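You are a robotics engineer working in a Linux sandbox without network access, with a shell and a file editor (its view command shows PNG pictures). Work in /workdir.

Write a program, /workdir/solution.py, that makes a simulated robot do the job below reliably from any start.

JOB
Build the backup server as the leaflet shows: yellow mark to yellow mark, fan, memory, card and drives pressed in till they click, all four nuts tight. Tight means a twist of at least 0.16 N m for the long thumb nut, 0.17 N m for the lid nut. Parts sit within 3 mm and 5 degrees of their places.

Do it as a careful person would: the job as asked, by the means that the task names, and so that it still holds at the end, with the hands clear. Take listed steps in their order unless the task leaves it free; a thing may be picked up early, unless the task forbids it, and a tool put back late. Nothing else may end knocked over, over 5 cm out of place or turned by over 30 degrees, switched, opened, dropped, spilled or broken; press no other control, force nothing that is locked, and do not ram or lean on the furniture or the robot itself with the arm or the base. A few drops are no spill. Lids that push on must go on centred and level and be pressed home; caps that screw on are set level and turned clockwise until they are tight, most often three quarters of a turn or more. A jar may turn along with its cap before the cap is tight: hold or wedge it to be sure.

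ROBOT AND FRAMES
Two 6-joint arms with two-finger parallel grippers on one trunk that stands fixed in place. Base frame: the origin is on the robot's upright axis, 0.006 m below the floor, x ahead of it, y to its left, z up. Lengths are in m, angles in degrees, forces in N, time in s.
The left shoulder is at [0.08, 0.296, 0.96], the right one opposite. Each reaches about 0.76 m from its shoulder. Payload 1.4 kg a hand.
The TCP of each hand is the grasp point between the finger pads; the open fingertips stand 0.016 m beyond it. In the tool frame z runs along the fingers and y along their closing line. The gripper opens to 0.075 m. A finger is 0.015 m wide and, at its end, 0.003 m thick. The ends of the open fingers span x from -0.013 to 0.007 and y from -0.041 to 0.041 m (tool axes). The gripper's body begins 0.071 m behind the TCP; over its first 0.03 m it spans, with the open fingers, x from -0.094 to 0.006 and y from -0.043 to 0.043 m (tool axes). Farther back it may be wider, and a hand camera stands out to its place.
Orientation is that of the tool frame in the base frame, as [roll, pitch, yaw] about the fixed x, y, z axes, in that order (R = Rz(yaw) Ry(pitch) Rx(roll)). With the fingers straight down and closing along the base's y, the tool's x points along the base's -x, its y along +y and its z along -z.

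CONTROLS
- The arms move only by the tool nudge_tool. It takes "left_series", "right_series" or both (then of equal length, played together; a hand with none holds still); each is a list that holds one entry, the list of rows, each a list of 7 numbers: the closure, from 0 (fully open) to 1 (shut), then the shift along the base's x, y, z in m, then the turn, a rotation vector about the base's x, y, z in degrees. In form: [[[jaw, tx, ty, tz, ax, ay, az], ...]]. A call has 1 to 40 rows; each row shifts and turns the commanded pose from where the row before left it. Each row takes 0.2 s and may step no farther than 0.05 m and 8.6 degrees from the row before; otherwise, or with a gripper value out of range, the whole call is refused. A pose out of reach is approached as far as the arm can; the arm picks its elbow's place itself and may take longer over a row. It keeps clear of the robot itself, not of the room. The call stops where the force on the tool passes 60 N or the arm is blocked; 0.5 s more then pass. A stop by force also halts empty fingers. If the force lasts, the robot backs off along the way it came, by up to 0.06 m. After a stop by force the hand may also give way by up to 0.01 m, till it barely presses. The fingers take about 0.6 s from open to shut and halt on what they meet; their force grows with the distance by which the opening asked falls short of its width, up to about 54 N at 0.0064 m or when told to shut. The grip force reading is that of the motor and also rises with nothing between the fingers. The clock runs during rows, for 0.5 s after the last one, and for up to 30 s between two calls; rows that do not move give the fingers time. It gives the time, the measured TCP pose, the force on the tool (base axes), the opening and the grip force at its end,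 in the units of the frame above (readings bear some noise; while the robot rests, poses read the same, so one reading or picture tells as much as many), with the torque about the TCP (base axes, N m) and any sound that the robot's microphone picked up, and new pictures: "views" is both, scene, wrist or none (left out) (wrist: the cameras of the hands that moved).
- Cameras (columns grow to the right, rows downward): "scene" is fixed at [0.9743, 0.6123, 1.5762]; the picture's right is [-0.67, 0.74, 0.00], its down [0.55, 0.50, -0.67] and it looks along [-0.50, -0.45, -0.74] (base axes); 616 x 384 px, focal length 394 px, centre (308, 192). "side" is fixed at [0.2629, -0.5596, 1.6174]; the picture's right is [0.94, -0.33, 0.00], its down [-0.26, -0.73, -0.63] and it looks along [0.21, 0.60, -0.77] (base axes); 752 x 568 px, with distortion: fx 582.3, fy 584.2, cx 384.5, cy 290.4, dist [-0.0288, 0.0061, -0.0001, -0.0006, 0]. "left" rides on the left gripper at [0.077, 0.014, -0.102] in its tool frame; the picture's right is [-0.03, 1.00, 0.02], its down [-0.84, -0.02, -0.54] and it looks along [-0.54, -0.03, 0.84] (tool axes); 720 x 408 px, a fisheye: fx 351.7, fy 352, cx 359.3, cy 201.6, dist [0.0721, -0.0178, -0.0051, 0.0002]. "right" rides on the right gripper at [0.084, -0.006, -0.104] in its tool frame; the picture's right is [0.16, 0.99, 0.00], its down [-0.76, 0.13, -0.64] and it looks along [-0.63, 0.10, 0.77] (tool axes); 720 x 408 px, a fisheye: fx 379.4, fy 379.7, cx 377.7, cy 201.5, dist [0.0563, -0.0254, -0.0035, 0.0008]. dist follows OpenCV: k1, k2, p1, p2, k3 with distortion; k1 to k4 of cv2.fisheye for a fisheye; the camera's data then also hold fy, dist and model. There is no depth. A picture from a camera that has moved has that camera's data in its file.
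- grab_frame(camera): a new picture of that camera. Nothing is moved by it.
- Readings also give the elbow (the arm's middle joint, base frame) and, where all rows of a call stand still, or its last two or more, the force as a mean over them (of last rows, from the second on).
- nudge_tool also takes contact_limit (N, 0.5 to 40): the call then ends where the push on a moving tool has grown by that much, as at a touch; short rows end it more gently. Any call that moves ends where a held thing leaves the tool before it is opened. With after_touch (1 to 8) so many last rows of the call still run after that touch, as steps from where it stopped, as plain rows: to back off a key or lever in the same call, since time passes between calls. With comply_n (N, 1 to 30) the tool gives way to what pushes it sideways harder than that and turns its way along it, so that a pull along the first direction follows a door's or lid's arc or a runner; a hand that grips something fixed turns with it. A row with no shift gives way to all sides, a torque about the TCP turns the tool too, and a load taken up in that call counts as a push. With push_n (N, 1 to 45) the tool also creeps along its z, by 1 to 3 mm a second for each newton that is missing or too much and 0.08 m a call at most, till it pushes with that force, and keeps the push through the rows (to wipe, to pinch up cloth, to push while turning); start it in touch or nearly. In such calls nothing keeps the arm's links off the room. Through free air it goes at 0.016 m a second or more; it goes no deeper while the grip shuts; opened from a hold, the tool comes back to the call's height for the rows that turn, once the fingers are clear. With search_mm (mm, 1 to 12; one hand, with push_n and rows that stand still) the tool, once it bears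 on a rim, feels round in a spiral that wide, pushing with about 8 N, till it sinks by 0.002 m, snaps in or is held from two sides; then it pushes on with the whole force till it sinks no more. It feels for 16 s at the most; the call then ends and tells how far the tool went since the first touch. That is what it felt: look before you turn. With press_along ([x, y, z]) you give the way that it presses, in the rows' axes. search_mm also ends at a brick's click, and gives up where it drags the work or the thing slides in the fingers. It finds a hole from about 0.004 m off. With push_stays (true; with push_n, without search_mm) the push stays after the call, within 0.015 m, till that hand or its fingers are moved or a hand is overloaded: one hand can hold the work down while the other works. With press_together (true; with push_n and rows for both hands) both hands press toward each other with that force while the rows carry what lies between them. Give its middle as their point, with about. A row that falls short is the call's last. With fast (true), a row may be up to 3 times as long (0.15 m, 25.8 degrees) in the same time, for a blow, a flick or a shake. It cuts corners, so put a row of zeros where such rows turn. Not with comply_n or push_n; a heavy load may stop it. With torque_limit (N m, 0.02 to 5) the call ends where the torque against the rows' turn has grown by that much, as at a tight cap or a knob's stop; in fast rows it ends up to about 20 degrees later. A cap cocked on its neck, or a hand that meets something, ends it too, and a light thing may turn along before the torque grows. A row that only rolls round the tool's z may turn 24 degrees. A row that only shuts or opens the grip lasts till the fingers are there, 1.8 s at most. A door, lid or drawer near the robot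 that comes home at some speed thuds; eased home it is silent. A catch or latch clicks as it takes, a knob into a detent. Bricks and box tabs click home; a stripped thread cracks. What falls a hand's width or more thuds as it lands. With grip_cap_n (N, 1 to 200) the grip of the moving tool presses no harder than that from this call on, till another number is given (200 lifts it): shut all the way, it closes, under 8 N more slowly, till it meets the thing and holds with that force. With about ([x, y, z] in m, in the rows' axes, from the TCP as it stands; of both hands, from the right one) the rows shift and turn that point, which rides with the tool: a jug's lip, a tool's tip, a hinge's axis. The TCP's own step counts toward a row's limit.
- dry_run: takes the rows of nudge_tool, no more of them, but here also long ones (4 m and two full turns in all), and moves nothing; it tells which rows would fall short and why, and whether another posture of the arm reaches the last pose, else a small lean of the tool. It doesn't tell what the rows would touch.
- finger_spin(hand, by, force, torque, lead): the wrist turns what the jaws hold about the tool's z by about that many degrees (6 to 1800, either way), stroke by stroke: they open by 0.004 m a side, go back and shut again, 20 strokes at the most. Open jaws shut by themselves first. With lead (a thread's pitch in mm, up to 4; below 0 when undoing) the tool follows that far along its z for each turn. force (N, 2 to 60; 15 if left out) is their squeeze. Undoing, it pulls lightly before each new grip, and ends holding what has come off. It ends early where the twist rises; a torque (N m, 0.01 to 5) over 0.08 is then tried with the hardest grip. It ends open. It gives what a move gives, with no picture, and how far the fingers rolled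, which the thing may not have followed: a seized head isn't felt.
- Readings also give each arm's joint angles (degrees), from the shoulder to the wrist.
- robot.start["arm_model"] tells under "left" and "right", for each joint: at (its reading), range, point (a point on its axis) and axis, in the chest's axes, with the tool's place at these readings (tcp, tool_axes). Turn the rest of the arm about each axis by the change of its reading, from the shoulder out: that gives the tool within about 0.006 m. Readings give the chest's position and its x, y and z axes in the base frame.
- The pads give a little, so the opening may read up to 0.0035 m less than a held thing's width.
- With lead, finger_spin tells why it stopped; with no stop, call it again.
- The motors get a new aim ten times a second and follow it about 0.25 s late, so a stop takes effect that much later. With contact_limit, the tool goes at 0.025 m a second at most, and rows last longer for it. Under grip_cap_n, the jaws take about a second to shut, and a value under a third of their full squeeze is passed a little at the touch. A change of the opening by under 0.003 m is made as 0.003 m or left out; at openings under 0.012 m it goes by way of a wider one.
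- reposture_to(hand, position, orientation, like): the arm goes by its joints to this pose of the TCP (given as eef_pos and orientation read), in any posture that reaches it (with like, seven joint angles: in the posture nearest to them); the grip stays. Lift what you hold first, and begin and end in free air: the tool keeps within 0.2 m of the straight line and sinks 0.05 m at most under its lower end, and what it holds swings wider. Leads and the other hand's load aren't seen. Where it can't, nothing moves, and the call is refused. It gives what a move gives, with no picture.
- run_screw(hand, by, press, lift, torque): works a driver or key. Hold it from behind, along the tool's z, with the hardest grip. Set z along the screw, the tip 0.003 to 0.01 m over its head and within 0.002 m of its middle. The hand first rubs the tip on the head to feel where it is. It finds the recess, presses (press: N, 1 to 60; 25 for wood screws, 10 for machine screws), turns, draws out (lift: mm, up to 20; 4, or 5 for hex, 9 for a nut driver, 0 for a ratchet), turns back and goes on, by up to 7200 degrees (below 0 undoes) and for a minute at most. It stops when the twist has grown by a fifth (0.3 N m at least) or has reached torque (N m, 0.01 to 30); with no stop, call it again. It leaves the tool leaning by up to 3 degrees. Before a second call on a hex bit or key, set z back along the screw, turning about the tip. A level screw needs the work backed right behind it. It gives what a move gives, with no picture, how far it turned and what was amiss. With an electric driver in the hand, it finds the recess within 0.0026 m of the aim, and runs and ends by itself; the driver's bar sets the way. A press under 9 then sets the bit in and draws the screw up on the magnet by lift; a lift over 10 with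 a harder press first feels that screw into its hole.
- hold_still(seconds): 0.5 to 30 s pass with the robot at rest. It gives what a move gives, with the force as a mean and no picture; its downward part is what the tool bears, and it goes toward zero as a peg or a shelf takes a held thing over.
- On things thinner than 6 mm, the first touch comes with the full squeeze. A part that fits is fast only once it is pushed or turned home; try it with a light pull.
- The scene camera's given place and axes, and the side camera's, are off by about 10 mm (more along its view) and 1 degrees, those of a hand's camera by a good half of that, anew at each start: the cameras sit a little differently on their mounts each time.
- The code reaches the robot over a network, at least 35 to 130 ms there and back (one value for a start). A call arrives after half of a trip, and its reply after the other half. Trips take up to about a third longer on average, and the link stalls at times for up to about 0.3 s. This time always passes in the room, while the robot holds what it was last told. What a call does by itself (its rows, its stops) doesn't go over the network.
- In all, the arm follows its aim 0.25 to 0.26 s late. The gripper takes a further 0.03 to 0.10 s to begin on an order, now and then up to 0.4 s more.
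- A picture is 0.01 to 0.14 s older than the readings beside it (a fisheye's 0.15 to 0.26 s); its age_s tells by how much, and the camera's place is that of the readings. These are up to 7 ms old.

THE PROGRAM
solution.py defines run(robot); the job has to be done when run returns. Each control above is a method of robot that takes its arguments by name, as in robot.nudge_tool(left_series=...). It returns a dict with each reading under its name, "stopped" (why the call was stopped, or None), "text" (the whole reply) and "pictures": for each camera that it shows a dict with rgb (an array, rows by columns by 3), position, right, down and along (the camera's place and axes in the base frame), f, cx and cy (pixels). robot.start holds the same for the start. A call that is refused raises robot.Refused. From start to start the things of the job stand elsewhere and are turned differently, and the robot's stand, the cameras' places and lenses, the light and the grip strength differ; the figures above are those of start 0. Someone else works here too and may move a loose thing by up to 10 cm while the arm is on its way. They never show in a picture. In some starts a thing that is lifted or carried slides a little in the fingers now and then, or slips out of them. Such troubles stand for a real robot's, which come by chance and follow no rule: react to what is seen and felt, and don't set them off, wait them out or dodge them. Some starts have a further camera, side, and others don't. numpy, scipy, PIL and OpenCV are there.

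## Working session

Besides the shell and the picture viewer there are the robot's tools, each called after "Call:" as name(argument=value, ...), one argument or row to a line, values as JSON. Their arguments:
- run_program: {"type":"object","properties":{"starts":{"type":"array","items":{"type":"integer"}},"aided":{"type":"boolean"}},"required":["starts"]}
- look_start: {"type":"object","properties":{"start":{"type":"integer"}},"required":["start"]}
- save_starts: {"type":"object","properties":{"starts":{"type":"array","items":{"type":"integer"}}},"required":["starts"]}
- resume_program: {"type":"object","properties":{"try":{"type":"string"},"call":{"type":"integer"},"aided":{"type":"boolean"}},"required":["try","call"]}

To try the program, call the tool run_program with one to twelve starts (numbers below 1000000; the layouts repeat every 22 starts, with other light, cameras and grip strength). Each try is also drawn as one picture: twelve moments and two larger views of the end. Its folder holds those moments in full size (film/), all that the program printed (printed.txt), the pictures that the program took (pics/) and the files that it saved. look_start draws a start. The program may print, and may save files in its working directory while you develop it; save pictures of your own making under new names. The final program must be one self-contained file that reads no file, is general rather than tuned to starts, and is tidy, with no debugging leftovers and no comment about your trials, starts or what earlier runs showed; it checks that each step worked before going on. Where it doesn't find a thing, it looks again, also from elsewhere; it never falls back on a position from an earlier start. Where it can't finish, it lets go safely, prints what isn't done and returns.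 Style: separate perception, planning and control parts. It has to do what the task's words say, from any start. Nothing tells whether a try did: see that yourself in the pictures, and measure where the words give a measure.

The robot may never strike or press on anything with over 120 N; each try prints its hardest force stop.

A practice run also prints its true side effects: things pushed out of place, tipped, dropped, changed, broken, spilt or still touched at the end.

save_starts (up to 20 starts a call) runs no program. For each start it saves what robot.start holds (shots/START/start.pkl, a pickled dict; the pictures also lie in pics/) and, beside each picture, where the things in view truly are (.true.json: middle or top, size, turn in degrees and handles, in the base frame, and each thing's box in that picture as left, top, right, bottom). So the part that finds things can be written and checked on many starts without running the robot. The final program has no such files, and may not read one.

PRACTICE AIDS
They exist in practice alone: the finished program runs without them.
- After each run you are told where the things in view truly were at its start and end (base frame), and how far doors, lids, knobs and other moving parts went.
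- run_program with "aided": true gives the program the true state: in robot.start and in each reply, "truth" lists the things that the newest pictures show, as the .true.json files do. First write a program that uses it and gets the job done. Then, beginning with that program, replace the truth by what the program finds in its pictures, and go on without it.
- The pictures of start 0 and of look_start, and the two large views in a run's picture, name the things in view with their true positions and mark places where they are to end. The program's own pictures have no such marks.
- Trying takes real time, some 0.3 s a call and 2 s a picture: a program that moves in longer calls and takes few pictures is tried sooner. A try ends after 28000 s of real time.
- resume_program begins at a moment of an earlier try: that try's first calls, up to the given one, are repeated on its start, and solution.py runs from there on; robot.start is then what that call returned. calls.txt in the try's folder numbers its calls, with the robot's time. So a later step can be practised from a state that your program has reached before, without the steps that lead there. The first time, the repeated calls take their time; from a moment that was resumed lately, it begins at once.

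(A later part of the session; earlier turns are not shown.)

```bash
cd /workdir && wc -l src/*.py && cat src/l_rig.py
```

```text
   245 src/a_geometry.py
   171 src/b_models.py
   217 src/c_view.py
    45 src/cc_colours.py
   272 src/d_belief.py
   281 src/e_scene.py
   146 src/f_charts.py
   163 src/g_survey.py
   222 src/h_paths.py
   177 src/i_grasps.py
   212 src/j_itinerary.py
   193 src/k_frame.py
   168 src/l_rig.py
   264 src/m_hands.py
   210 src/o_fitting.py
    97 src/p_nuts.py
   308 src/z_job.py
  3391 total


# =============================================================================
# Control: moving the arms and the fingers
# =============================================================================

MOST_ROWS = 40
JOINT_STIFFNESS = np.array([1.4, 1.3, 1.5, 0.19, 0.19, 0.19])  # N m for a degree
MOST_SAG = np.array([1.3, 1.8, 2.8, 1.8, 1.5, 1.5])
TO_ROW = np.repeat([1, 180 / np.pi], 3)
FULL_GRIP = 200


class Rig:
    """The robot's controls. Poses given to it are true ones; it allows for sag and for the readings' errors."""

    def __init__(self, robot, scene):
        self.robot, self.scene = robot, scene
        self.closure = {arm: 0.0 for arm in scene.arms}
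        self.command = {arm: arm.reading for arm in scene.arms}
        self.sag = {arm: np.zeros(6) for arm in scene.arms}
        self.clicked = self.fell_short = False

    def nudge(self, steps, **options):
        """One call with each arm's steps. The robot leaves out what follows a row that it cannot finish.

        A stop leaves the command at the farthest pose reached, from which the arm may then spring back."""
        series = {arm.name + '_series': [np.insert(own * TO_ROW, 0, self.closure[arm], axis=1).tolist()]
                  for arm, own in steps.items()}
        before = {arm: arm.reading for arm in steps}
        try:
            reply = self.robot.nudge_tool(**series, **options)
        except self.robot.Refused as refusal:
            raise Setback(f'the robot refuses a move ({refusal})') from refusal
        self.scene.read(reply)
        for sound in re.findall('snap|click|pop', ' '.join(re.findall('heard.*', reply['text']))):
            self.clicked = sound != 'pop'
        shortfall = re.search(r'(\w+) hand out of reach.*?row (\d+).*?short by ([\d.]+) m', reply['text'])
        self.fell_short = bool(shortfall)
        for arm, own in steps.items():
            if shortfall:
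                own = own[:int(shortfall[2])].copy()
                own[-1] *= 1 - (shortfall[1] == arm.name) * min(1, float(shortfall[3]) / (norm(own[-1, :3]) + 1e-6))
            self.command[arm] = reduce(stepped, own, self.command[arm])
            if reply['stopped']:
                self.command[arm] = max(arm.reading, before[arm], key=lambda pose: pose[:3, 3] @ own[:, :3].sum(0))
                self.sag[arm] = np.zeros(6)
        if reply['stopped']:
            raise Setback(reply['stopped'].split(';')[0])
        return reply

    def play(self, commands, stride=0.04, **options):
        """Takes the commands of one arm or both through poses, in rows no longer than the stride."""
        steps = np.zeros((len(commands), max(len(poses) for poses in commands.values()), 6))
        for own, (arm, poses) in zip(steps, commands.items()):
            own[:len(poses)] = steps_through([self.command[arm], *poses])
        widest = np.radians(16 if options.get('fast') else min(8.2, 1000 * stride))
        shares = np.maximum(norm(steps[..., :3]) / stride, norm(steps[..., 3:]) / widest).max(0).astype(int) + 1
        steps = np.repeat(steps / shares[:, None], shares, axis=1)
        for batch in np.array_split(steps, 1 + (shares.sum() - 1) // MOST_ROWS, axis=1):
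            reply = self.nudge(dict(zip(commands, batch)), **options)
            if self.fell_short:
                break
        return reply

    def wait(self, arms, rows=1, **options):
        return self.play({arm: [self.command[arm]] * rows for arm in arms}, **options)

    def sweep(self, arms, stations):
        """Takes cameras through stations high over the table, and gives the replies with their pictures."""
        replies = []
        for pair in stations:
            goals = {arm: polar_pose(arm, *station) for arm, station in zip(self.scene.arms, pair) if arm in arms}
            self.swing({arm: [arm.linkage.angles, arm.linkage.backward(goal)] for arm, goal in goals.items()})
            replies.append(self.wait(arms, views='wrist'))
        return replies

    def sights(self, arms):
        pictures = self.wait(arms, views='wrist')['pictures']
        return [Sight(self.scene, arm, pictures[arm.name]) for arm in arms]

    def look(self, arms, things, unsteady=()):
        """Brings things up to date from new pictures, and gives those that were seen. The unsteady ones may have toppled."""
        sights = self.sights(arms)
        return [thing for thing in things if track(sights, thing, thing in unsteady)]

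    def open(self, arm, width=FULL_OPENING, tolerance=MM):
        self.closure[arm] = max(0.0, 1 - width / FULL_OPENING)
        if abs(arm.opening - min(width, FULL_OPENING)) > tolerance:
            self.wait([arm], 2)

    def shut(self, arm, force):
        self.closure[arm] = 1.0
        self.wait([arm], 3, grip_cap_n=force)

    def learn_sag(self, arm):
        """Takes the gap between command and reading, if sag can explain it, as the one at which the tool presses on nothing."""
        gap = arm.linkage.backward(self.command[arm]) - arm.linkage.angles
        self.sag[arm] = gap / max(1, *abs(gap) / MOST_SAG)

    def commands_for(self, arm, angles):
        """The commands for these angles. An elbow that would be too straight is bent so that the hand stays on its line."""
        angles = angles + self.sag[arm]
        angles = angles + np.maximum(JOINT_LOW[2] - angles[..., 2:3], 0) * (0, -0.49, 1, -0.51, 0, 0)
        return arm.linkage.forward(np.clip(angles, JOINT_LOW, JOINT_HIGH))[0]

    def swing(self, ways):
        """Takes one arm or both through joint angles in free air, gently at both ends."""
        commands = {}
        for arm, stops in ways.items():
            angles = np.vstack([stops[0]] + [joint_line(arm, a, b, 0.028) for a, b in zip(stops, stops[1:])])
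            eased = [angles[:2].mean(0), *angles[1:-1], angles[-2:].mean(0), angles[-1]]
            commands[arm] = self.commands_for(arm, np.array(eased))
        self.play(commands)
        for arm in ways:
            self.float(arm)

    def float(self, arm):
        """Learns from an arm that touches nothing where its command truly is."""
        self.learn_sag(arm)
        self.command[arm] = arm.linkage.forward(arm.linkage.angles + self.sag[arm])[0]

    def travel(self, arm, goal, opening=None):
        """Goes to a pose by a free way. An empty hand can take a new opening: as it goes, if it starts in the open."""
        stops = route(self.scene, arm, goal, opening or 0.0)
        if opening and hand_gaps(arm, np.array([arm.tool.pose] * 3), np.linspace(arm.opening, opening, 3), self.scene.bodies()).min() > 5 * MM:
            self.closure[arm] = max(0.0, 1 - opening / FULL_OPENING)
        self.swing({arm: stops})
        if self.fell_short and separation(arm.tool.pose, goal) > 0.02:
            raise Setback(f'the {arm.name} arm is hindered by the robot itself')
        if opening:
            self.open(arm, opening, 4 * MM)

    def lead(self, paths, stride=0.01, force=np.zeros(3), at=np.zeros(3), **options):
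        """Takes one tool or both straight through poses. Held up there, a tool would exert the force at that point."""
        commands = {}
        for arm, poses in paths.items():
            if not np.isfinite(strain(arm, poses[-1], -5)):
                raise Setback(f'the {arm.name} arm cannot reach that far')
            angles = arm.linkage.angles_for(np.array([arm.tool.pose, *poses]) @ inverse(arm.tool.local))
            wound = force @ np.degrees(arm.linkage.twists(at)[:3]) / JOINT_STIFFNESS
            turns = angles[1:] - angles[0]
            idle = (arm.linkage.slack + np.sign(turns) * BACKLASH) * np.minimum(abs(turns) / BACKLASH, 1)
            commands[arm] = self.commands_for(arm, arm.linkage.angles + turns + idle + wound)
        return self.play(commands, stride, **options)

    def haul(self, paths):
        """Leads tools that drag something over the table, and then makes up for how far they trail."""
        self.lead(paths, 0.006)
        aims = {arm: poses[-1] for arm, poses in paths.items()}
        for _ in range(2):
            aims = {arm: stepped(aims[arm], step_between(arm.tool.pose, poses[-1]) * (0.7, 0.7, 0, 0, 0, 0.7))
                    for arm, poses in paths.items()}
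            self.lead({arm: [aim] for arm, aim in aims.items()}, 0.006)

    def settle(self, arm, goal, tolerance=0.5 * MM, tries=6):
        """Goes straight to a pose in free air, and makes up for sag and friction till the readings agree."""
        for _ in range(tries):
            if norm(step_between(arm.tool.pose, goal) * (1, 1, 0.5, 0.06, 0.06, 0.06)) > tolerance:
                self.lead({arm: [goal]})
                self.learn_sag(arm)

    def nestle(self, arm, goal, tolerance, tries):
        """Settles at a pose where the fingertips may come to bear on something, without mistaking that for sag."""
        sag = self.sag[arm]
        self.settle(arm, goal, tolerance, tries)
        if arm.tool.pose[2, 3] > goal[2, 3] and arm.force[2] > 3:
            self.sag[arm] = sag
```

```bash
cd /workdir && cat src/o_fitting.py
```

```text
# =============================================================================
# Control: fitting a part into its seat
# =============================================================================

TOUCH = 3.0
WEDGED = 3.2 * MM
MOST_BIAS = np.repeat([2 * MM, np.radians(2)], 3)


def offset(place=(0, 0, 0), spin=(0, 0, 0)):
    return np.r_[place, spin].astype(float)


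def star_strokes(first, count, radius):
    """Aims that criss-cross a growing circle and turn a part of that radius to and fro."""
    for k in range(first, first + count):
        reach = min(1 + 0.15 * k, 3.2) * MM
        yield offset(reach * turn(Z, 153 * k)[:3, 0], 0.4 * reach * np.sin(1.9 * k) / radius * Z)


class Fitting:
    """A part that goes with a hand, and its seat. Offsets are steps from home, in the frame's axes."""

    def __init__(self, hands, arm, part, seat, twin):
        self.hands, self.rig, self.scene = hands, hands.rig, hands.scene
        self.arm, self.part, self.seat, self.twin = arm, part, seat, twin
        self.entered = seat.entered * MM * self.scene.scale
        self.radius = norm(part.kind.model.corners[:, :2]).max()
        self.across = unit(np.cross(Z, seat.slot))
        self.watchers = [arm]

    @property
    def depth(self):
        """The height at which the part can first touch, or the fingertips if they reach below it."""
        return self.seat.depth * MM * self.scene.scale - min(0, carry(inverse(self.part.local), BLADE_CORNERS)[:, 2].min() + MM)

    @property
    def is_fast(self):
        """Whether the part sits so fast that lifting it would lift the frame."""
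        beside = self.part.kind in THIN and abs(self.offset()[:3] @ self.across) > 3.7 * MM
        return self.seat.clicks and (self.rig.clicked or self.part.kind in ON_EDGE and self.is_below(WEDGED, 7 * MM) and not beside)

    def is_below(self, height, play):
        return self.offset()[2] < height and norm(self.offset()[:2]) < play

    def offset(self):
        return step_between(self.twin, inverse(self.scene.seat_pose(self.seat)) @ self.part.pose)

    def tool_at(self, aim, height):
        return self.scene.seat_pose(self.seat) @ shift(z=height) @ stepped(self.twin, aim) @ inverse(self.part.local)

    def miss(self, aim):
        """How far the part is beside an aim, at its worse end."""
        step = self.offset() - aim
        return norm(step[:2]) + (0 if self.part.kind.round else 0.7 * self.radius * abs(step[5]))

    def look(self):
        """Tells whether both the part and the server were seen."""
        self.part.loosen(self.arm.slip(0.15))
        self.arm.tool.loosen(doubt((1, 1, 1.6), 0.4))
        self.scene.frame.loosen(doubt((0.2, 0.2, 0), (0, 0, 0.1)))
        try:
            return self.hands.view_server(self.watchers, self.part)
        except Lost:
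            return False

    def post_watcher(self):
        """Brings the other hand's camera to the side of the seat."""
        skin, other = self.part.kind.model.skin, self.scene.other(self.arm)
        foot = thinned(skin[skin[:, 2] < skin[:, 2].min() + MM], self.radius / 2)
        foot = (foot + MM * (unit(foot * (1, 1, 0)) - Z)) * self.scene.scale
        posted = self.hands.watch(other, carry(shift(z=self.depth + 5 * MM) @ self.scene.seat_pose(self.seat) @ self.twin, foot))
        self.watchers = [self.arm, other] if posted else [self.arm]

    def come_over(self):
        low = self.tool_at(offset(), self.depth + 0.01)
        self.rig.travel(self.arm, raised(self.arm, low, 0.008 + 0.1 * self.radius, 0.2))
        self.post_watcher()
        self.part.loosen(self.arm.slip(0.7))

    def hover(self, height, tolerance):
        """Holds the part that high over its seat, looking and correcting till it is seen to be there."""
        for _ in range(4):
            if not (self.look() or self.hands.view_server(self.watchers, self.part)):
                raise Setback(f'the {self.part.kind.name} cannot be seen over its seat')
            uneven = abs(self.offset()[2] - height) + self.radius * norm(self.offset()[3:5])
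            if self.miss(offset()) < tolerance and uneven < 2 * tolerance + 1.5 * MM:
                return
            self.rig.settle(self.arm, self.tool_at(offset(), height), 0.6 * tolerance, 4)
        if norm(self.offset()[:3] - height * Z) > tolerance + 6 * MM:
            raise Setback(f'the {self.part.kind.name} does not come over its seat')

    def touch_down(self, aim, height):
        """Lowers the part till it bears lightly on what is at that height."""
        self.rig.lead({self.arm: [self.tool_at(aim, height - 2 * MM)]}, 0.003)
        self.bear(aim, -TOUCH * Z)

    def land(self):
        self.hover(self.depth + 7 * MM + 0.05 * self.radius, 3 * MM)
        self.hover(self.depth + 2 * MM + 0.015 * self.radius, MM)
        self.touch_down(offset(), self.depth)

    def bear(self, aim, force):
        """Leads the part to an offset at its present height, where it presses with a force (the frame's axes)."""
        pose = self.tool_at(aim, self.offset()[2])
        self.rig.lead({self.arm: [pose]}, 0.004, self.scene.frame.pose[:3, :3] @ force, self.part.pose[:3, 3])

    def rub(self, strokes, until):
        """Slides the part about till it has sunk to a height, with as much drag as its friction needs and a light push."""
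        drag, push, bias, farthest = 0.6, TOUCH, offset(), max(6 * MM, norm(self.offset()[:2]) + 2 * MM)
        for aim in strokes:
            here = self.offset()
            if here[2] < until or norm(here[:2]) > farthest:
                return
            way = unit((aim - here)[:3] * (1, 1, 0))
            self.bear(aim + bias, drag * way - push * Z)
            push = np.clip(push + 0.4 * (TOUCH - self.arm.force[2]), 2, 8)
            miss = (aim - self.offset())[:3] * (1, 1, 0)
            drag = np.clip(drag + 0.15 * miss @ way / MM, 0, 2.2)
            bias = np.clip(bias + offset(0.3 * miss), -2.5 * MM, 2.5 * MM)

    def sink(self):
        """Takes the part, once it has entered, as far down as it goes under a light push."""
        heights, push = [np.inf, self.offset()[2]], (2.6 if self.part.kind in THIN else 1.5) * TOUCH
        for k in range(14):
            self.bear(self.offset() * (0.7, 0.7, 0, 0, 0, 0.5), 0.5 * turn(Z, 153 * k)[:3, 0] - push * Z)
            heights.append(self.offset()[2])
            if heights[-3] - heights[-1] < 0.7 * MM:
                return

    def feel(self, low_enough):
        """Rubs the part about on the mouth of its seat, looking now and then, and tells whether it has gone in."""
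        play = (4 if self.part.kind in ON_EDGE or self.part.kind.round else 2.2) * MM
        for first in 0, 6, 12:
            self.rub([offset(), *star_strokes(first, 6, self.radius)], self.entered)
            if self.is_below(self.entered, 6 * MM) or self.part.kind in THIN and self.is_below(self.depth, 2 * MM):
                self.sink()
            self.look()
            if self.is_fast or self.is_below(low_enough, play):
                return True
            if not self.is_below(np.inf, 6 * MM) or self.is_below(self.entered, np.inf):
                break
        return False

    def enter(self):
        """Gets the part into its seat; where it doesn't go, lifts it and begins anew. A slot's mouth may be tight."""
        for attempt in range(4):
            self.land()
            if self.feel(self.entered + 0.5 * MM * attempt * (self.part.kind in THIN)):
                return
            self.rig.lead({self.arm: [shift(z=self.depth + 0.014 - self.offset()[2]) @ self.arm.tool.pose]}, 0.005)
        raise Setback(f'the {self.part.kind.name} does not go into its seat')

    def centre(self, aim, tolerance):
        """Lifts the part off and sets it on again till it is seen to bear where it is aimed, across its slot."""
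        bias, along = offset(), offset(unit(np.array(self.seat.slot)))
        for _ in range(4):
            aim = aim * (1 - along) + along * self.offset() * self.is_below(self.entered, 4 * MM)
            if self.miss(aim) > tolerance:
                height = max(self.offset()[2], self.entered - 2 * MM)
                self.rig.lead({self.arm: [self.arm.tool.pose, shift(z=height + 4 * MM - self.offset()[2]) @ self.arm.tool.pose]}, 0.004)
                self.rig.settle(self.arm, self.tool_at(aim + bias, height + 3 * MM), 0.5 * MM)
                if self.miss(aim + bias) < 1.5 * MM:
                    self.touch_down(aim + bias, height)
                self.look()
                bias = np.clip(bias + 0.6 * (aim - self.offset()) * (1, 1, 0, 0, 0, 1), -MOST_BIAS, MOST_BIAS)

    def straighten(self):
        """Sets the part upright in its slot, where it has room to lean."""
        bias = offset()
        for _ in range(3):
            if norm(self.offset()[3:5]) > np.radians(2):
                self.bear(bias, -TOUCH * Z)
                self.look()
                bias -= 0.6 * np.clip(self.offset(), -0.1, 0.1) * (0, 0, 0, 1, 1, 0)

    def press(self):
        if self.hands.press_on(self.arm, carry(self.arm.tool.pose, PADS)):
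            self.hands.park(self.scene.other(self.arm))
            self.hands.press_on(self.arm, carry(self.arm.tool.pose, PADS))
            self.post_watcher()
        self.part.loosen(self.arm.slip(0.6))
        self.look()

    def press_in(self):
        """Presses the part in till it clicks or stands safely; where it doesn't go, tries a little to either side."""
        thin = self.part.kind in THIN
        for aside, tolerance in zip((0, 1.3, -1.3, 0, 2.2, -2.2), (1.8, 1, 1, 1, 1, 1)):
            if thin and not self.is_fast:
                self.centre(offset(aside * MM * self.across), tolerance * MM)
                if not self.is_below(self.depth + 0.3 * MM, 4 * MM):
                    break
            if not self.rig.clicked:
                self.press()
            if thin and self.is_fast:
                self.straighten()
            if self.rig.clicked or (self.is_fast and aside < 0 if thin else self.offset()[2] < self.entered):
                return
        raise Setback(f'the {self.part.kind.name} does not go into its slot')

    def lay(self):
        """Stands the fingertips on the rim of the seat, so that the part between them can drop in."""
        self.land()
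        for _ in range(4):
            self.look()
            if norm(self.offset()[:2]) < 0.5 * MM:
                return
            self.rub([offset()] * 3, -np.inf)
```

```bash
cd /workdir && cat src/z_job.py
```

```text
# =============================================================================
# The job
# =============================================================================

# Stations of the left and the right camera over the table: bearing, radius, height, tilt, lean and roll.
HALF_SWEEP = [((-5, 0.30, 0.94, -12, 0, 0), (42, 0.33, 0.94, -5, 0, -20)),
              ((0, 0.42, 0.95, 8, -15, 80), (30, 0.46, 0.95, 15, 10, -90)),
              ((0, 0.44, 0.95, 10, 10, -80), (20, 0.44, 0.95, 10, -10, 70))]
SWEEP = np.array([[(-22, 0.36, 0.94, 0, -10, 70)] * 2, *HALF_SWEEP, *(pair[::-1] for pair in HALF_SWEEP[::-1]),
                  [(-40, 0.26, 0.95, -12, 0, 0)] * 2])
TRIES = 7


class Job:
    """The leaflet's steps in their order, each checked before the next."""

    def __init__(self, robot):
        self.scene = Scene(robot.start)
        self.rig = Rig(robot, self.scene)
        self.hands = Hands(self.rig)
        self.sweeps = 0
        self.frame_place, self.board_trail = None, []
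        self.placed, self.clicked, self.done = {}, dict.fromkeys(SEATS, False), set()

    def look_round(self):
        """Surveys the table with the free hands, each time from other places."""
        free = [arm for arm in self.scene.arms if not arm.load]
        for arm in self.scene.arms if self.scene.frame.found else []:
            self.hands.park(arm)
        for arm in free:
            self.rig.open(arm)
        change = np.sin(2.2 * self.sweeps) * np.array([(10, 0.02, 0, 8, 0, 25), (-10, 0.02, 0, 8, 0, -25)])
        self.sweeps += 1
        Survey(self.scene, self.rig.sweep(free, np.maximum(SWEEP + change, (-40, 0, 0, -90, -90, -180)))).find_all()

    def find(self, things, sweeps):
        for _ in range(sweeps):
            if not all(thing.found for thing in things):
                self.look_round()

    def bring_frame(self, stage):
        """Slides the frame to where the arms can do a stage, after putting aside what lies in its way."""
        scene, hands = self.scene, self.hands
        self.empty_hands()
        for _ in range(4):
            with scene.belief.on_trial():
                if self.board_trail:
                    scene.board.put(scene.table, self.board_trail[0], ON_TABLE)
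                self.frame_place, way = scene.frame.pose, frame_way(scene, stage)
            if not way:
                return
            self.return_board()
            for part in in_the_way(scene, way):
                hold = way_aside(scene, part, way)[0]
                hands.pick(hold, part)
                hands.set_down(hold.arm, way_aside(scene, part, way, present_hold(hold.arm))[1])
            hands.slide(scene.frame, first_leg(way))

    def bring_board(self, seats):
        """Slides the parts board for a while, if parts for these seats are too far off on it or shut in behind it."""
        board = self.scene.board
        way = board_way(self.scene, seats) if board.found else []
        if way:
            self.board_trail += first_leg(way)
            self.hands.slide(board, first_leg(way))

    def return_board(self):
        """Slides the parts board back the way it came."""
        board, trail = self.scene.board, self.board_trail
        for _ in range(3 if trail else 0):
            distances = [separation(board.pose, pose, 0.1) for pose in trail]
            if distances[0] > 0.025:
                self.hands.slide(board, first_leg([board.pose, *trail[max(np.argmin(distances) - 1, 0)::-1]]))
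        del trail[1:]

    def fetch(self, seat):
        """Gets a part for the seat into a hand that can seat it, and gives their fitting."""
        scene, hands = self.scene, self.hands
        has_failed = scene.variety > 1 and any(arm.load for arm in scene.arms)
        for moves_made in range(6):
            if not any(arm.load for arm in scene.arms):
                self.pick_for(seat)
            arm, = (arm for arm in scene.arms if arm.load)
            move = Itinerary(scene, arm.load, seat).from_hold(present_hold(arm), has_failed and not moves_made)
            if move.action == SEAT:
                return Fitting(hands, arm, arm.load, seat, move.target)
            if move.action is None:
                break
            (hands.hand_over if move.action == HAND_OVER else hands.set_down)(arm, move.target)
        raise Setback(f'the {seat.kind.name} does not come to lie right in a hand')

    def pick_for(self, seat):
        """Picks up a part for the seat. Where none can be got there even after a new survey, things are first moved about."""
        scene = self.scene
        self.find([part for part in scene.parts if part.kind is seat.kind], 1)
        if separation(self.frame_place, scene.frame.pose, 0.12) > 0.03:
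            self.bring_frame([seat])
        parts = [part for part in scene.loose_parts() if part.kind is seat.kind]
        remedies = [(self.bring_frame, [seat]), (self.bring_board, [seat])] + [(self.hands.rake, part) for part in parts]
        while parts:
            cost, hold, part = cheapest([(*Itinerary(scene, part, seat).from_rest()[:2], part) for part in parts])
            if np.isfinite(cost):
                return self.hands.pick(hold, part)
            if not (remedies and scene.variety):
                break
            remedy, subject = remedies.pop(0)
            remedy(subject)
        for part in parts:
            scene.lose(part)
        raise Setback(f'no {seat.kind.name} was within reach')

    def fit(self, fitting, *steps):
        """Takes a part through the steps of its fitting, and leaves it in its seat."""
        seat = fitting.seat
        self.rig.clicked = self.clicked[seat]
        try:
            for step in steps:
                step()
        except Setback:
            if not fitting.is_fast:
                raise
        self.placed[seat], self.clicked[seat] = fitting.part, self.rig.clicked and seat.clicks
        self.hands.let_go(fitting.arm, self.scene.frame)
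        if seat.kind in (PROCESSOR, SINK, LID):
            lying = stepped(fitting.twin, np.clip(fitting.offset(), -0.02, 0.02) * (1, 1, 0, 0, 0, 1))
            fitting.part.put(self.scene.frame, self.scene.seat_pose(seat) @ lying, doubt((1.5, 1.5, 0.7), (0.4, 0.4, 1.5)))
        self.clicked[seat] &= self.rig.clicked
        self.inspect(seat, fitting.watchers)

    def place(self, seat):
        """Puts a part into a seat. One that already stands there, and may be fast, is left in it."""
        self.clicked[seat] = False
        for part in self.scene.loose_parts():
            if part.kind is seat.kind and seat.kind not in (SINK, LID) and self.is_in(seat, part):
                self.placed[seat] = part
                return part.ride_on(self.scene.frame, doubt(1, 2))
        fitting = self.fetch(seat)
        fitting.come_over()
        steps = [fitting.lay] if seat.kind is PROCESSOR else [fitting.enter] + [fitting.press_in] * seat.clicks
        self.fit(fitting, *steps)

    def press_again(self, seat):
        """Takes a new hold on a thin part where it stands, to set it upright and press it in."""
        part = self.placed[seat]
        if not np.isfinite(Itinerary(self.scene, part, seat).least):
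            self.bring_frame([seat])
        hold = Itinerary(self.scene, part, seat).best_hold()
        self.hands.take(hold, part)
        del self.placed[seat]
        fitting = Fitting(self.hands, hold.arm, part, seat, np.eye(4))
        self.fit(fitting, fitting.post_watcher, fitting.look, fitting.straighten, fitting.press, fitting.press_in)

    def errors(self, seat, part):
        """How far a part is from home: sideways, upwards, and in degrees."""
        home = self.scene.seat_pose(seat)
        step = step_between(home, part.pose)
        return norm(step[:2]), step[2], part.kind.apart(home, part.pose)

    def is_in(self, seat, part):
        aside, height, angle = self.errors(seat, part)
        return aside < (12 if seat.kind is PROCESSOR else 4.5) * MM and height < (seat.entered + 2) * MM and angle < 20

    def is_home(self, seat):
        """A part that has clicked or is tight, and still seems amiss after it has been seen to, gets the benefit of the doubt."""
        aside, height, angle = self.errors(seat, self.placed[seat])
        if seat.clicks:
            return self.clicked[seat] and angle < 4 + 1.5 * self.scene.variety
        if seat.kind.round:
            return height < (2.8 + self.scene.variety) * MM
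        return aside < 3 * MM and height < 2.8 * MM and angle < 4

    def inspect(self, seat, arms, felt=False, tight=False):
        """Looks at the part in a seat; one that has come out counts as loose again. One that has clicked can at most lean."""
        scene, part = self.scene, self.placed[seat]
        if self.clicked[seat]:
            part.put(scene.frame, scene.seat_pose(seat), doubt((0.7, 0.7, 1.2), 0.8 + 4 * unit(np.array(seat.slot))))
            if part.kind in THIN:
                self.hands.examine(arms, part)
            return
        seen = self.hands.examine(arms, part) or felt
        if not (tight or seen and self.is_in(seat, part)):
            del self.placed[seat]
            part.ride_on(scene.table, doubt(2, 5))
            part.parent = part.parent if seen else None
            raise Setback(f'the {part.kind.name} has not stayed in its seat')

    def bed_in(self, seat):
        """Rubs the processor about under the fingertips, so that it drops off the rim of its socket."""
        scene, part = self.scene, self.placed[seat]
        hold = touch_on(scene, part, seat)
        self.hands.touch(hold, part)
        part.ride_on(hold.arm.tool, doubt(0, 0))
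        try:
            fitting = Fitting(self.hands, hold.arm, part, seat, np.eye(4))
            fitting.rub([offset()] * int(fitting.miss(offset()) / (2.5 * MM)) + list(star_strokes(4, 8, fitting.radius)), -np.inf)
            self.rig.lead({hold.arm: [hold.arm.tool.pose]})
        finally:
            part.put(scene.frame, scene.seat_pose(seat), doubt(1.5, 2))
        self.hands.withdraw(hold.arm)
        self.rig.open(hold.arm)
        self.inspect(seat, [hold.arm])

    def press_home(self, seat):
        """Presses a part down with the fingertips, towards its higher end."""
        part = self.placed[seat]
        end = np.array(seat.slot) * MM
        hold = touch_on(self.scene, part, seat, end * np.clip(part.pose[2, :3] @ end / (3 * MM), -0.6, 0.6))
        self.rig.clicked = False
        try:
            self.hands.touch(hold, part)
            self.hands.press_on(hold.arm, carry(hold.arm.tool.pose, FINGERTIPS))
        finally:
            self.clicked[seat] = self.rig.clicked
        self.hands.withdraw(hold.arm)
        part.loosen(doubt((0.5, 0.5, 3), 2))
        self.inspect(seat, [hold.arm])

    def screw_down(self, seat):
        spanner = Spanner(self.hands, self.placed[seat], seat)
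        tight = spanner.run_down()
        self.placed[seat].put(self.scene.frame, self.scene.seat_pose(seat), doubt((0.5, 0.5, 1.5 if tight else 5), 1))
        self.inspect(seat, [spanner.arm], felt=True, tight=tight)
        if not tight:
            raise Setback(f'the {seat.kind.name} is not tight yet')

    def install(self, seat):
        if seat in self.done:
            self.done.remove(seat)
            self.inspect(seat, [])
        if seat not in self.placed:
            self.place(seat)
        if seat.kind is PROCESSOR:
            self.bed_in(seat)
        elif seat.kind.round:
            self.screw_down(seat)
        elif seat.clicks and not self.is_home(seat):
            (self.press_again if seat.kind in THIN else self.press_home)(seat)
        elif not self.is_home(seat):
            self.placed.pop(seat).ride_on(self.scene.table, doubt(1, 2))
        if seat not in self.placed or not self.is_home(seat):
            raise Setback(f'the {seat.kind.name} is not home yet')
        self.done.add(seat)

    def recover(self):
        """Gets the hands into free air, and sees what they still hold."""
        for arm in self.scene.arms:
            with suppress(Setback):
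                if not arm.load:
                    self.rig.open(arm, arm.opening + RELEASE_SPREAD)
                if arm.tool.pose[2, 3] < self.scene.table.pose[2, 3] + 0.16:
                    self.rig.lead({arm: [raised(arm, arm.tool.pose, 0.035, 0)]})
                if arm.load:
                    self.hands.check_load(arm)

    def empty_hands(self):
        """Sets down in the open what the hands hold."""
        for arm in self.scene.arms:
            if arm.load:
                self.hands.set_down(arm, way_aside(self.scene, arm.load, [self.scene.frame.pose] * 2, present_hold(arm))[1])

    def persist(self, step, *arguments, tries=TRIES):
        """Tries a step till it works, taking stock anew now and then, and tells whether it did."""
        lost = False
        for attempt in range(tries):
            self.scene.variety = min(attempt, 3)
            try:
                if attempt % 3 == 2 and any(arm.load and arm.load.kind in DETOURS[STAND] for arm in self.scene.arms):
                    self.empty_hands()
                if lost or attempt and (attempt % 3 == 2 or step != self.install):
                    self.look_round()
                step(*arguments)
                return True
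            except (Setback, ValueError) as setback:
                print(f'Setback: {setback}.')
                lost = isinstance(setback, Lost)
                self.recover()
        return False

    def build(self):
        """Goes through the stages. Before the lid goes on, the parts that can be knocked aslant are checked again."""
        self.find(self.scene.things, 2)
        self.find([self.scene.frame], 2)
        for stage in STAGES if self.scene.frame.found else []:
            self.persist(self.bring_frame, stage, tries=4)
            if stage in (SLOTS, BAYS):
                self.persist(self.bring_board, stage, tries=3)
            if not all(self.persist(self.install, seat) for seat in stage + SLOTS * (stage is BAYS)):
                return
            if stage is not SLOTS:
                self.persist(self.return_board, tries=4)

    def finish(self):
        """Lets go, puts the board back, gets the hands clear, and tells what is left undone."""
        for step in self.empty_hands, self.return_board, *(partial(self.hands.park, arm) for arm in self.scene.arms):
            with suppress(Setback):
                step()
        undone = [seat.kind.name for seat in SEATS if seat not in self.done]
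        print(f'Not done: {", ".join(undone)}.' if undone else 'The server is built.')


def run(robot):
    job = Job(robot)
    try:
        job.build()
    finally:
        job.finish()
```

```bash
cd /workdir && cat src/m_hands.py; cat dev/x6.py; cat dev/stub.py; cat dev/dg.sh dev/f1.sh
```

```text
# =============================================================================
# Control: taking things and letting them go
# =============================================================================

GRIP_FORCES = {PROCESSOR: 12}
SLACK_GRIP, GENTLE_GRIP, RAKING_PUSH = 1.5, 6, 3.5
PRESSES = 12, 22, 32, 42, 50


class Hands:
    """What the hands can do with the things of the job."""

    def __init__(self, rig):
        self.rig, self.scene = rig, rig.scene

    def park(self, arm):
        pose = polar_pose(arm, -35, 0.25, 0.99)
        if separation(arm.tool.pose, pose) > 0.03:
            self.rig.travel(arm, pose)

    def watch(self, arm, points, facing=np.zeros(3)):
        """Brings a free hand's camera to where it sees the points, and tells whether there was such a place."""
        for pose in itertools.islice(vantages(self.scene, arm, points, facing), 6):
            with suppress(Setback):
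                self.rig.travel(arm, pose, FULL_OPENING)
                return True
        return False

    def view_server(self, arms, *parts):
        """Looks at the server and at parts in or over it, and tells whether they were seen. The server has to be."""
        seen = set(self.rig.look(arms, dict.fromkeys([*self.scene.landmarks(), *parts])))
        if seen.isdisjoint(self.scene.landmarks()):
            raise Lost
        return seen.issuperset(parts)

    def examine(self, arms, part):
        """Looks at a part in the server from where these hands are, or else from better places; tells whether it was seen."""
        seen = []
        with suppress(Lost):
            seen += [self.view_server(arms, part)] if arms else []
        for arm in self.scene.arms:
            if not any(seen) and self.watch(arm, outposts(part)):
                with suppress(Lost):
                    seen.append(self.view_server([arm], part))
        if not seen:
            raise Lost
        return any(seen)

    def confirm(self, hold, part):
        """Looks from close by whether a part still lies as it did when the hold on it was planned."""
        scene, planned = self.scene, part.pose @ hold.pose
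        loose = part in scene.loose_parts()
        part.loosen(0.05 * AT_REST)
        if part not in self.rig.look([hold.arm], scene.landmarks_near(part.middle) + [part], [part] * loose) and loose:
            scene.lose(part)
            raise Setback(f'the {part.kind.name} is no longer where it was')
        if separation(planned, part.pose @ hold.pose, 0.03) > 0.02:
            raise Setback(f'the {part.kind.name} has been moved')

    def reach_for(self, hold, part):
        """Puts the open fingers round a part, looking on the way."""
        rig, arm = self.rig, hold.arm
        rig.travel(arm, part.pose @ hold.pose @ shift(z=-APPROACH), opening_for(hold.width))
        self.confirm(hold, part)
        rig.settle(arm, part.pose @ hold.pose @ shift(z=-0.8 * APPROACH), 1.5 * MM, 3)
        rig.settle(arm, part.pose @ hold.pose @ shift(z=-6 * MM), 1.5 * MM, 2)
        rig.look([arm], [part])
        rig.nestle(arm, part.pose @ hold.pose, 0.6 * MM, 5)
        if norm(step_between(arm.tool.pose, part.pose @ hold.pose)[:3] * (1, 1, 0.6)) > 5 * MM:
            self.withdraw(arm)
            raise Setback(f'the fingers do not get round the {part.kind.name}')

    def grip(self, hold, part):
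        """Shuts the fingers on a part, and opens them again unless they find it as wide as it should be.

        On a thin part that lies flat they may pass over the contacts."""
        arm = hold.arm
        self.rig.shut(arm, GRIP_FORCES.get(part.kind, FULL_GRIP))
        if not max(hold.width - (11 if part.kind in THIN and hold.width > 0.02 else 5) * MM, 1.5 * MM) < arm.opening < hold.width + 2.5 * MM:
            self.rig.open(arm, hold.width + PICK_SPREAD)
            self.withdraw(arm)
            part.loosen(doubt(4, 8))
            if part in self.scene.loose_parts():
                part.parent = None
            raise Setback(f'the fingers have missed the {part.kind.name}')

    def adopt(self, arm, part):
        """Takes it that the part rides in the hand from now on, squared up by the pads."""
        local = squared(part.kind, inverse(arm.tool.pose) @ part.pose)
        part.put(arm.tool, arm.tool.pose @ local, doubt((2.5, 1, 3.5), (1.5, 3, 1)))
        arm.load = part

    def take(self, hold, part):
        self.park(self.scene.other(hold.arm))
        self.reach_for(hold, part)
        self.grip(hold, part)
        self.adopt(hold.arm, part)
        part.loosen(doubt(Y * (hold.width - hold.arm.opening) / (2 * MM), 0))

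    def lift(self, arm, rocking):
        """Lifts the load, straight up as far as the arm can and rocking it by some degrees; tells whether it came free."""
        poses = [raised(arm, arm.tool.pose, height, 0) for height in (0.012, 0.024, 0.036)]
        rocked = [turned_about(pose, arm.load.pose[:3, 3], pose[:3, 0], side * rocking) for pose, side in pairs(poses, (1, -1, 0))]
        self.rig.lead({arm: rocked if rocking else poses}, 0.007)
        return arm.load.kind in (SINK, LID) or poses[-1][2, 3] - arm.tool.pose[2, 3] < (0.014 if arm.load.kind in ON_EDGE else 0.022)

    def pick(self, hold, part):
        """Takes a part and lifts it. One that sticks, or slides far in the fingers, is stood back and gripped anew."""
        rig, arm, support, rocking = self.rig, hold.arm, part.parent, 0
        self.take(hold, part)
        low, rest = arm.tool.pose, part.pose
        for play in 0.007, 0.012, np.inf:
            if self.lift(arm, rocking):
                self.check_load(arm)
                if carry(rest - low @ part.local, part.kind.model.middle * part.scale)[2] < play:
                    return
            else:
                rocking += 3
            rig.lead({arm: [shift(z=0.01) @ low, shift(z=3 * MM) @ low]}, 0.005)
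            rig.shut(arm, SLACK_GRIP)
            rig.nestle(arm, low, MM, 3)
            rig.shut(arm, GRIP_FORCES.get(part.kind, FULL_GRIP))
            part.put(support, rest, doubt(2, 3))
            self.adopt(arm, part)
        self.let_go(arm, support, PICK_SPREAD)
        raise Setback(f'the {part.kind.name} sticks where it stands')

    def check_load(self, arm):
        """Sees how the part sits in the fingers, if it still does."""
        part = arm.load
        part.loosen(arm.slip(0.5))
        if not self.rig.look([arm], [part]):
            part.loosen(arm.slip(3))
            self.rig.look([arm], [part])
        if arm.opening < 1.2 * MM:
            arm.load = part.parent = None
            raise Setback(f'the {part.kind.name} has slipped out of the fingers')

    def hand_over(self, arm, taking):
        """Passes the part to the other hand in the air."""
        part, giving = arm.load, present_hold(arm)
        self.park(taking.arm)
        meeting = meeting_pose(self.scene, giving, taking)
        if meeting is None:
            raise Setback('the hands have no room to meet')
        self.rig.travel(arm, meeting @ giving.pose)
        part.loosen(arm.slip(0.5))
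        if part.kind in ON_EDGE and self.watch(taking.arm, outposts(part), arm.tool.pose[:3, 1]):
            self.rig.look(self.scene.arms, [part])
        with suppress(Setback):
            self.rig.travel(taking.arm, part.pose @ taking.pose @ shift(z=-2 * APPROACH), taking.width + 2 * PICK_SPREAD)
            self.rig.look(self.scene.arms, [part])
        self.reach_for(taking, part)
        self.grip(taking, part)
        self.let_go(arm, taking.arm.tool, PICK_SPREAD)
        self.adopt(taking.arm, part)
        self.park(arm)
        self.check_load(taking.arm)

    def set_down(self, arm, rest):
        """Leaves the part in a pose in the open."""
        rig, scene, part = self.rig, self.scene, arm.load
        self.park(scene.other(arm))
        rig.travel(arm, shift(z=0.025) @ rest @ inverse(part.local))
        rig.look([arm], dict.fromkeys(scene.landmarks_near(rest[:3, 3]) + scene.landmarks()))
        self.check_load(arm)
        rig.settle(arm, shift(z=6 * MM) @ rest @ inverse(part.local), MM, 3)
        rig.lead({arm: [shift(z=-3 * MM) @ rest @ inverse(part.local)]}, 0.003)
        rig.lead({arm: [rest @ inverse(part.local)]}, 0.003, -2.5 * Z, part.middle)
        self.let_go(arm, scene.bearer(part.middle), PICK_SPREAD)
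        part.put(part.parent, shift(z=rest[2, 3] - part.pose[2, 3]) @ part.pose, doubt((3, 3, 1), 3))
        rig.look([arm], [part])

    def let_go(self, arm, support, spread=RELEASE_SPREAD):
        """Leaves the part to what now bears it."""
        part = arm.load
        self.rig.lead({arm: [arm.tool.pose]})
        part.ride_on(support, doubt(1, 1.5))
        arm.load = None
        self.rig.open(arm, arm.opening + spread + 2 * MM)
        self.withdraw(arm)

    def slide(self, thing, way):
        """Takes hold of the frame or the parts board, and slides it over the table."""
        rig, holds = self.rig, sliding_holds(self.scene, thing, way)
        arms = [hold.arm for hold in holds]
        for arm in self.scene.arms:
            self.park(arm)
        for arm, grasp, width in holds:
            rig.travel(arm, raised(arm, thing.pose @ grasp @ shift(z=-APPROACH), 0.02), width + 2 * PICK_SPREAD)
            if not rig.look([arm], [thing]) or separation(way[0], thing.pose) > 0.025:
                raise Setback(f'the {thing.kind.name} is no longer where it was')
        for (arm, grasp, _), back in pairs(holds, (0.8 * APPROACH, 0)):
            rig.nestle(arm, thing.pose @ grasp @ shift(z=-back), MM, 3)
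        try:
            for arm, _, width in holds:
                for force in (25,) if len(holds) > 1 else (GENTLE_GRIP, 45):
                    rig.shut(arm, force)
                if abs(arm.opening - width) > 6 * MM:
                    raise Setback(f'the fingers have missed the {thing.kind.name}')
            moves = swept([thing.pose, *way[1:]]) @ inverse(thing.pose)
            rig.haul({arm: moves @ arm.tool.pose for arm in arms})
            thing.local = inverse(thing.base) @ moves[-1] @ thing.pose
        finally:
            thing.loosen(ON_TABLE)
            rig.lead({arm: [arm.tool.pose] for arm in arms})
            for arm, _, width in holds:
                rig.shut(arm, SLACK_GRIP)
                rig.open(arm, width + 2 * PICK_SPREAD)
                self.withdraw(arm)
        rig.look(arms, [thing])
        for arm in arms:
            self.park(arm)

    def withdraw(self, arm):
        """Draws the fingers back along their length, as far as the arm can."""
        poses = arm.tool.pose @ np.array([shift(z=-share * APPROACH) for share in (0.4, 0.8, 1.1)])
        poses = poses[:max(1, np.isfinite(strain(arm, poses, 0)).sum())]
        self.rig.lead({arm: poses})
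        self.rig.float(arm)
        self.rig.settle(arm, poses[-1], 4 * MM, 2)

    def press_on(self, arm, point):
        """Presses down at a point that the hand or its load touches, harder and harder till something clicks.

        Tells whether the robot itself was in the way of that."""
        rig, pose = self.rig, arm.tool.pose
        with suppress(Setback):
            for force in PRESSES:
                rig.lead({arm: [pose]}, 0.008, -force * Z, point)
                if rig.clicked or rig.fell_short or pose[2, 3] - arm.tool.pose[2, 3] > (10 + 0.2 * force) * MM:
                    break
        hindered = rig.fell_short and not rig.clicked
        rig.lead({arm: [shift(z=min(arm.tool.pose[2, 3] + 4 * MM - pose[2, 3], 0)) @ pose]}, 0.03)
        return hindered

    def touch(self, hold, part):
        """Stands the shut fingertips on a part."""
        rig, arm = self.rig, hold.arm
        self.park(self.scene.other(arm))
        rig.travel(arm, shift(z=0.012 * (slant(part.pose @ hold.pose) > 40)) @ part.pose @ hold.pose @ shift(z=-0.02), 0.04)
        if part in self.scene.loose_parts():
            self.confirm(hold, part)
        else:
            self.view_server([arm], part)
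        rig.shut(arm, FULL_GRIP)
        rig.settle(arm, shift(z=4 * MM) @ part.pose @ hold.pose, MM, 4)
        rig.lead({arm: [shift(z=-3 * MM) @ part.pose @ hold.pose]}, 0.003)

    def rake(self, part):
        """Drags a part under the fingertips to where it can be taken."""
        hold, move = rake_way(self.scene, part)
        rig, arm = self.rig, hold.arm
        self.touch(hold, part)
        start = arm.tool.pose
        rig.lead({arm: [start, start, shift(*move) @ start]}, 0.005, -RAKING_PUSH * Z, part.middle)
        part.put(part.parent, shift(*(arm.tool.pose - start)[:2, 3]) @ part.pose, AT_REST)
        rig.lead({arm: [arm.tool.pose, raised(arm, arm.tool.pose, 0.04, 0)]}, 0.007)
        rig.open(arm, 0.04)
        if not rig.look([arm], [part], [part]):
            part.parent = None
            raise Setback(f'the {part.kind.name} has not followed the fingertips')
import e2
exec(compile(open('/workdir/dev/logs.py').read(),'logs.py','exec'),e2.__dict__)
from e2 import *
def run(robot):
    try: e2.run(LogRobot(robot))
    except Exception: say(traceback.format_exc()); print(traceback.format_exc()[-300:])
def build(s):
    D.job=s; s.find(s.scene.things,2)
    for stage in STAGES:
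        s.persist(s.bring_frame,stage,tries=3)
        if stage in (SLOTS,BAYS): s.persist(s.bring_board,stage,tries=2)
        for n,seat in enumerate(stage+SLOTS*(stage is BAYS)):
            k=SEATS.index(seat)
            if D.t>3200 or (k in(2,3,4) and SEATS[1] not in s.done) or (k>10 and SEATS[10] not in s.done) or (n>=len(stage) and seat not in s.done): continue
            if not s.persist(s.install,seat,tries=4):
                with suppress(Setback): s.empty_hands()
                for a in s.scene.arms:
                    if a.load:
                        with suppress(Setback): s.hands.park(a)
                        a.load.parent=None; a.load=None; s.rig.open(a)
        if stage is not SLOTS: s.persist(s.return_board,tries=2)
Job.build=build
import sys; sys.path.insert(0,'/workdir/dev')
from x6 import run
r=$1; shift
for s in "$@"; do echo "=== $s"; grep -E '^(\* (STEP|slid|survey)|!!)' ../runs/${r}_start$s/say.txt | sed -E 's/Setback: //; s/^\* STEP ([0-9]+).*/S\1/; s/ scale [0-9.]+//; s/^\* //; s/ off .*//; s/\[ +/[/g; s/  +/ /g; s/ the / /g' | cut -c1-75 | tr '\n' ';' ; echo; done
# first lines of a fitting: f1.sh RUN START from to nlines
sh sy.sh $1 $2 $3 $4 150 | grep -v 'checkpoint\| look \|twist\|^ miss\|^ width' | sed 's/^ was \[[^]]*\] est/ e/; s/ true / t/' | head -${5:-16}
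```

```bash
cd /workdir/dev && grep -n '^\* STEP' ../runs/022_start162/say.txt | cut -c1-170; cat sy.sh
```

```text
33:* STEP 0 processor
74:* STEP 1 heat sink
104:* STEP 2 long thumb nut
151:* STEP 3 long thumb nut
202:* STEP 4 processor fan
242:* STEP 5 memory module
273:* STEP 6 memory module
327:* STEP 7 network card
366:* STEP 8 backup drive
391:* STEP 9 backup drive
420:* STEP 5 memory module
426:* STEP 6 memory module
473:* STEP 7 network card
485:* STEP 10 server lid
510:* STEP 11 lid nut
547:* STEP 12 lid nut
# sy.sh RUN START FROMCALL TOCALL : say.txt between calls
awk -v a=$3 -v b=$4 '{ if (match($0,/#[0-9]+/)) n=substr($0,RSTART+1,RLENGTH-1)+0; if (n>=a && n<=b) print }' /workdir/runs/$1_start$2/say.txt | sed 's/  */ /g; s/\[ /[/g; s/ \]/]/g; s/Setback: //' | cut -c1-${5:-170}
```

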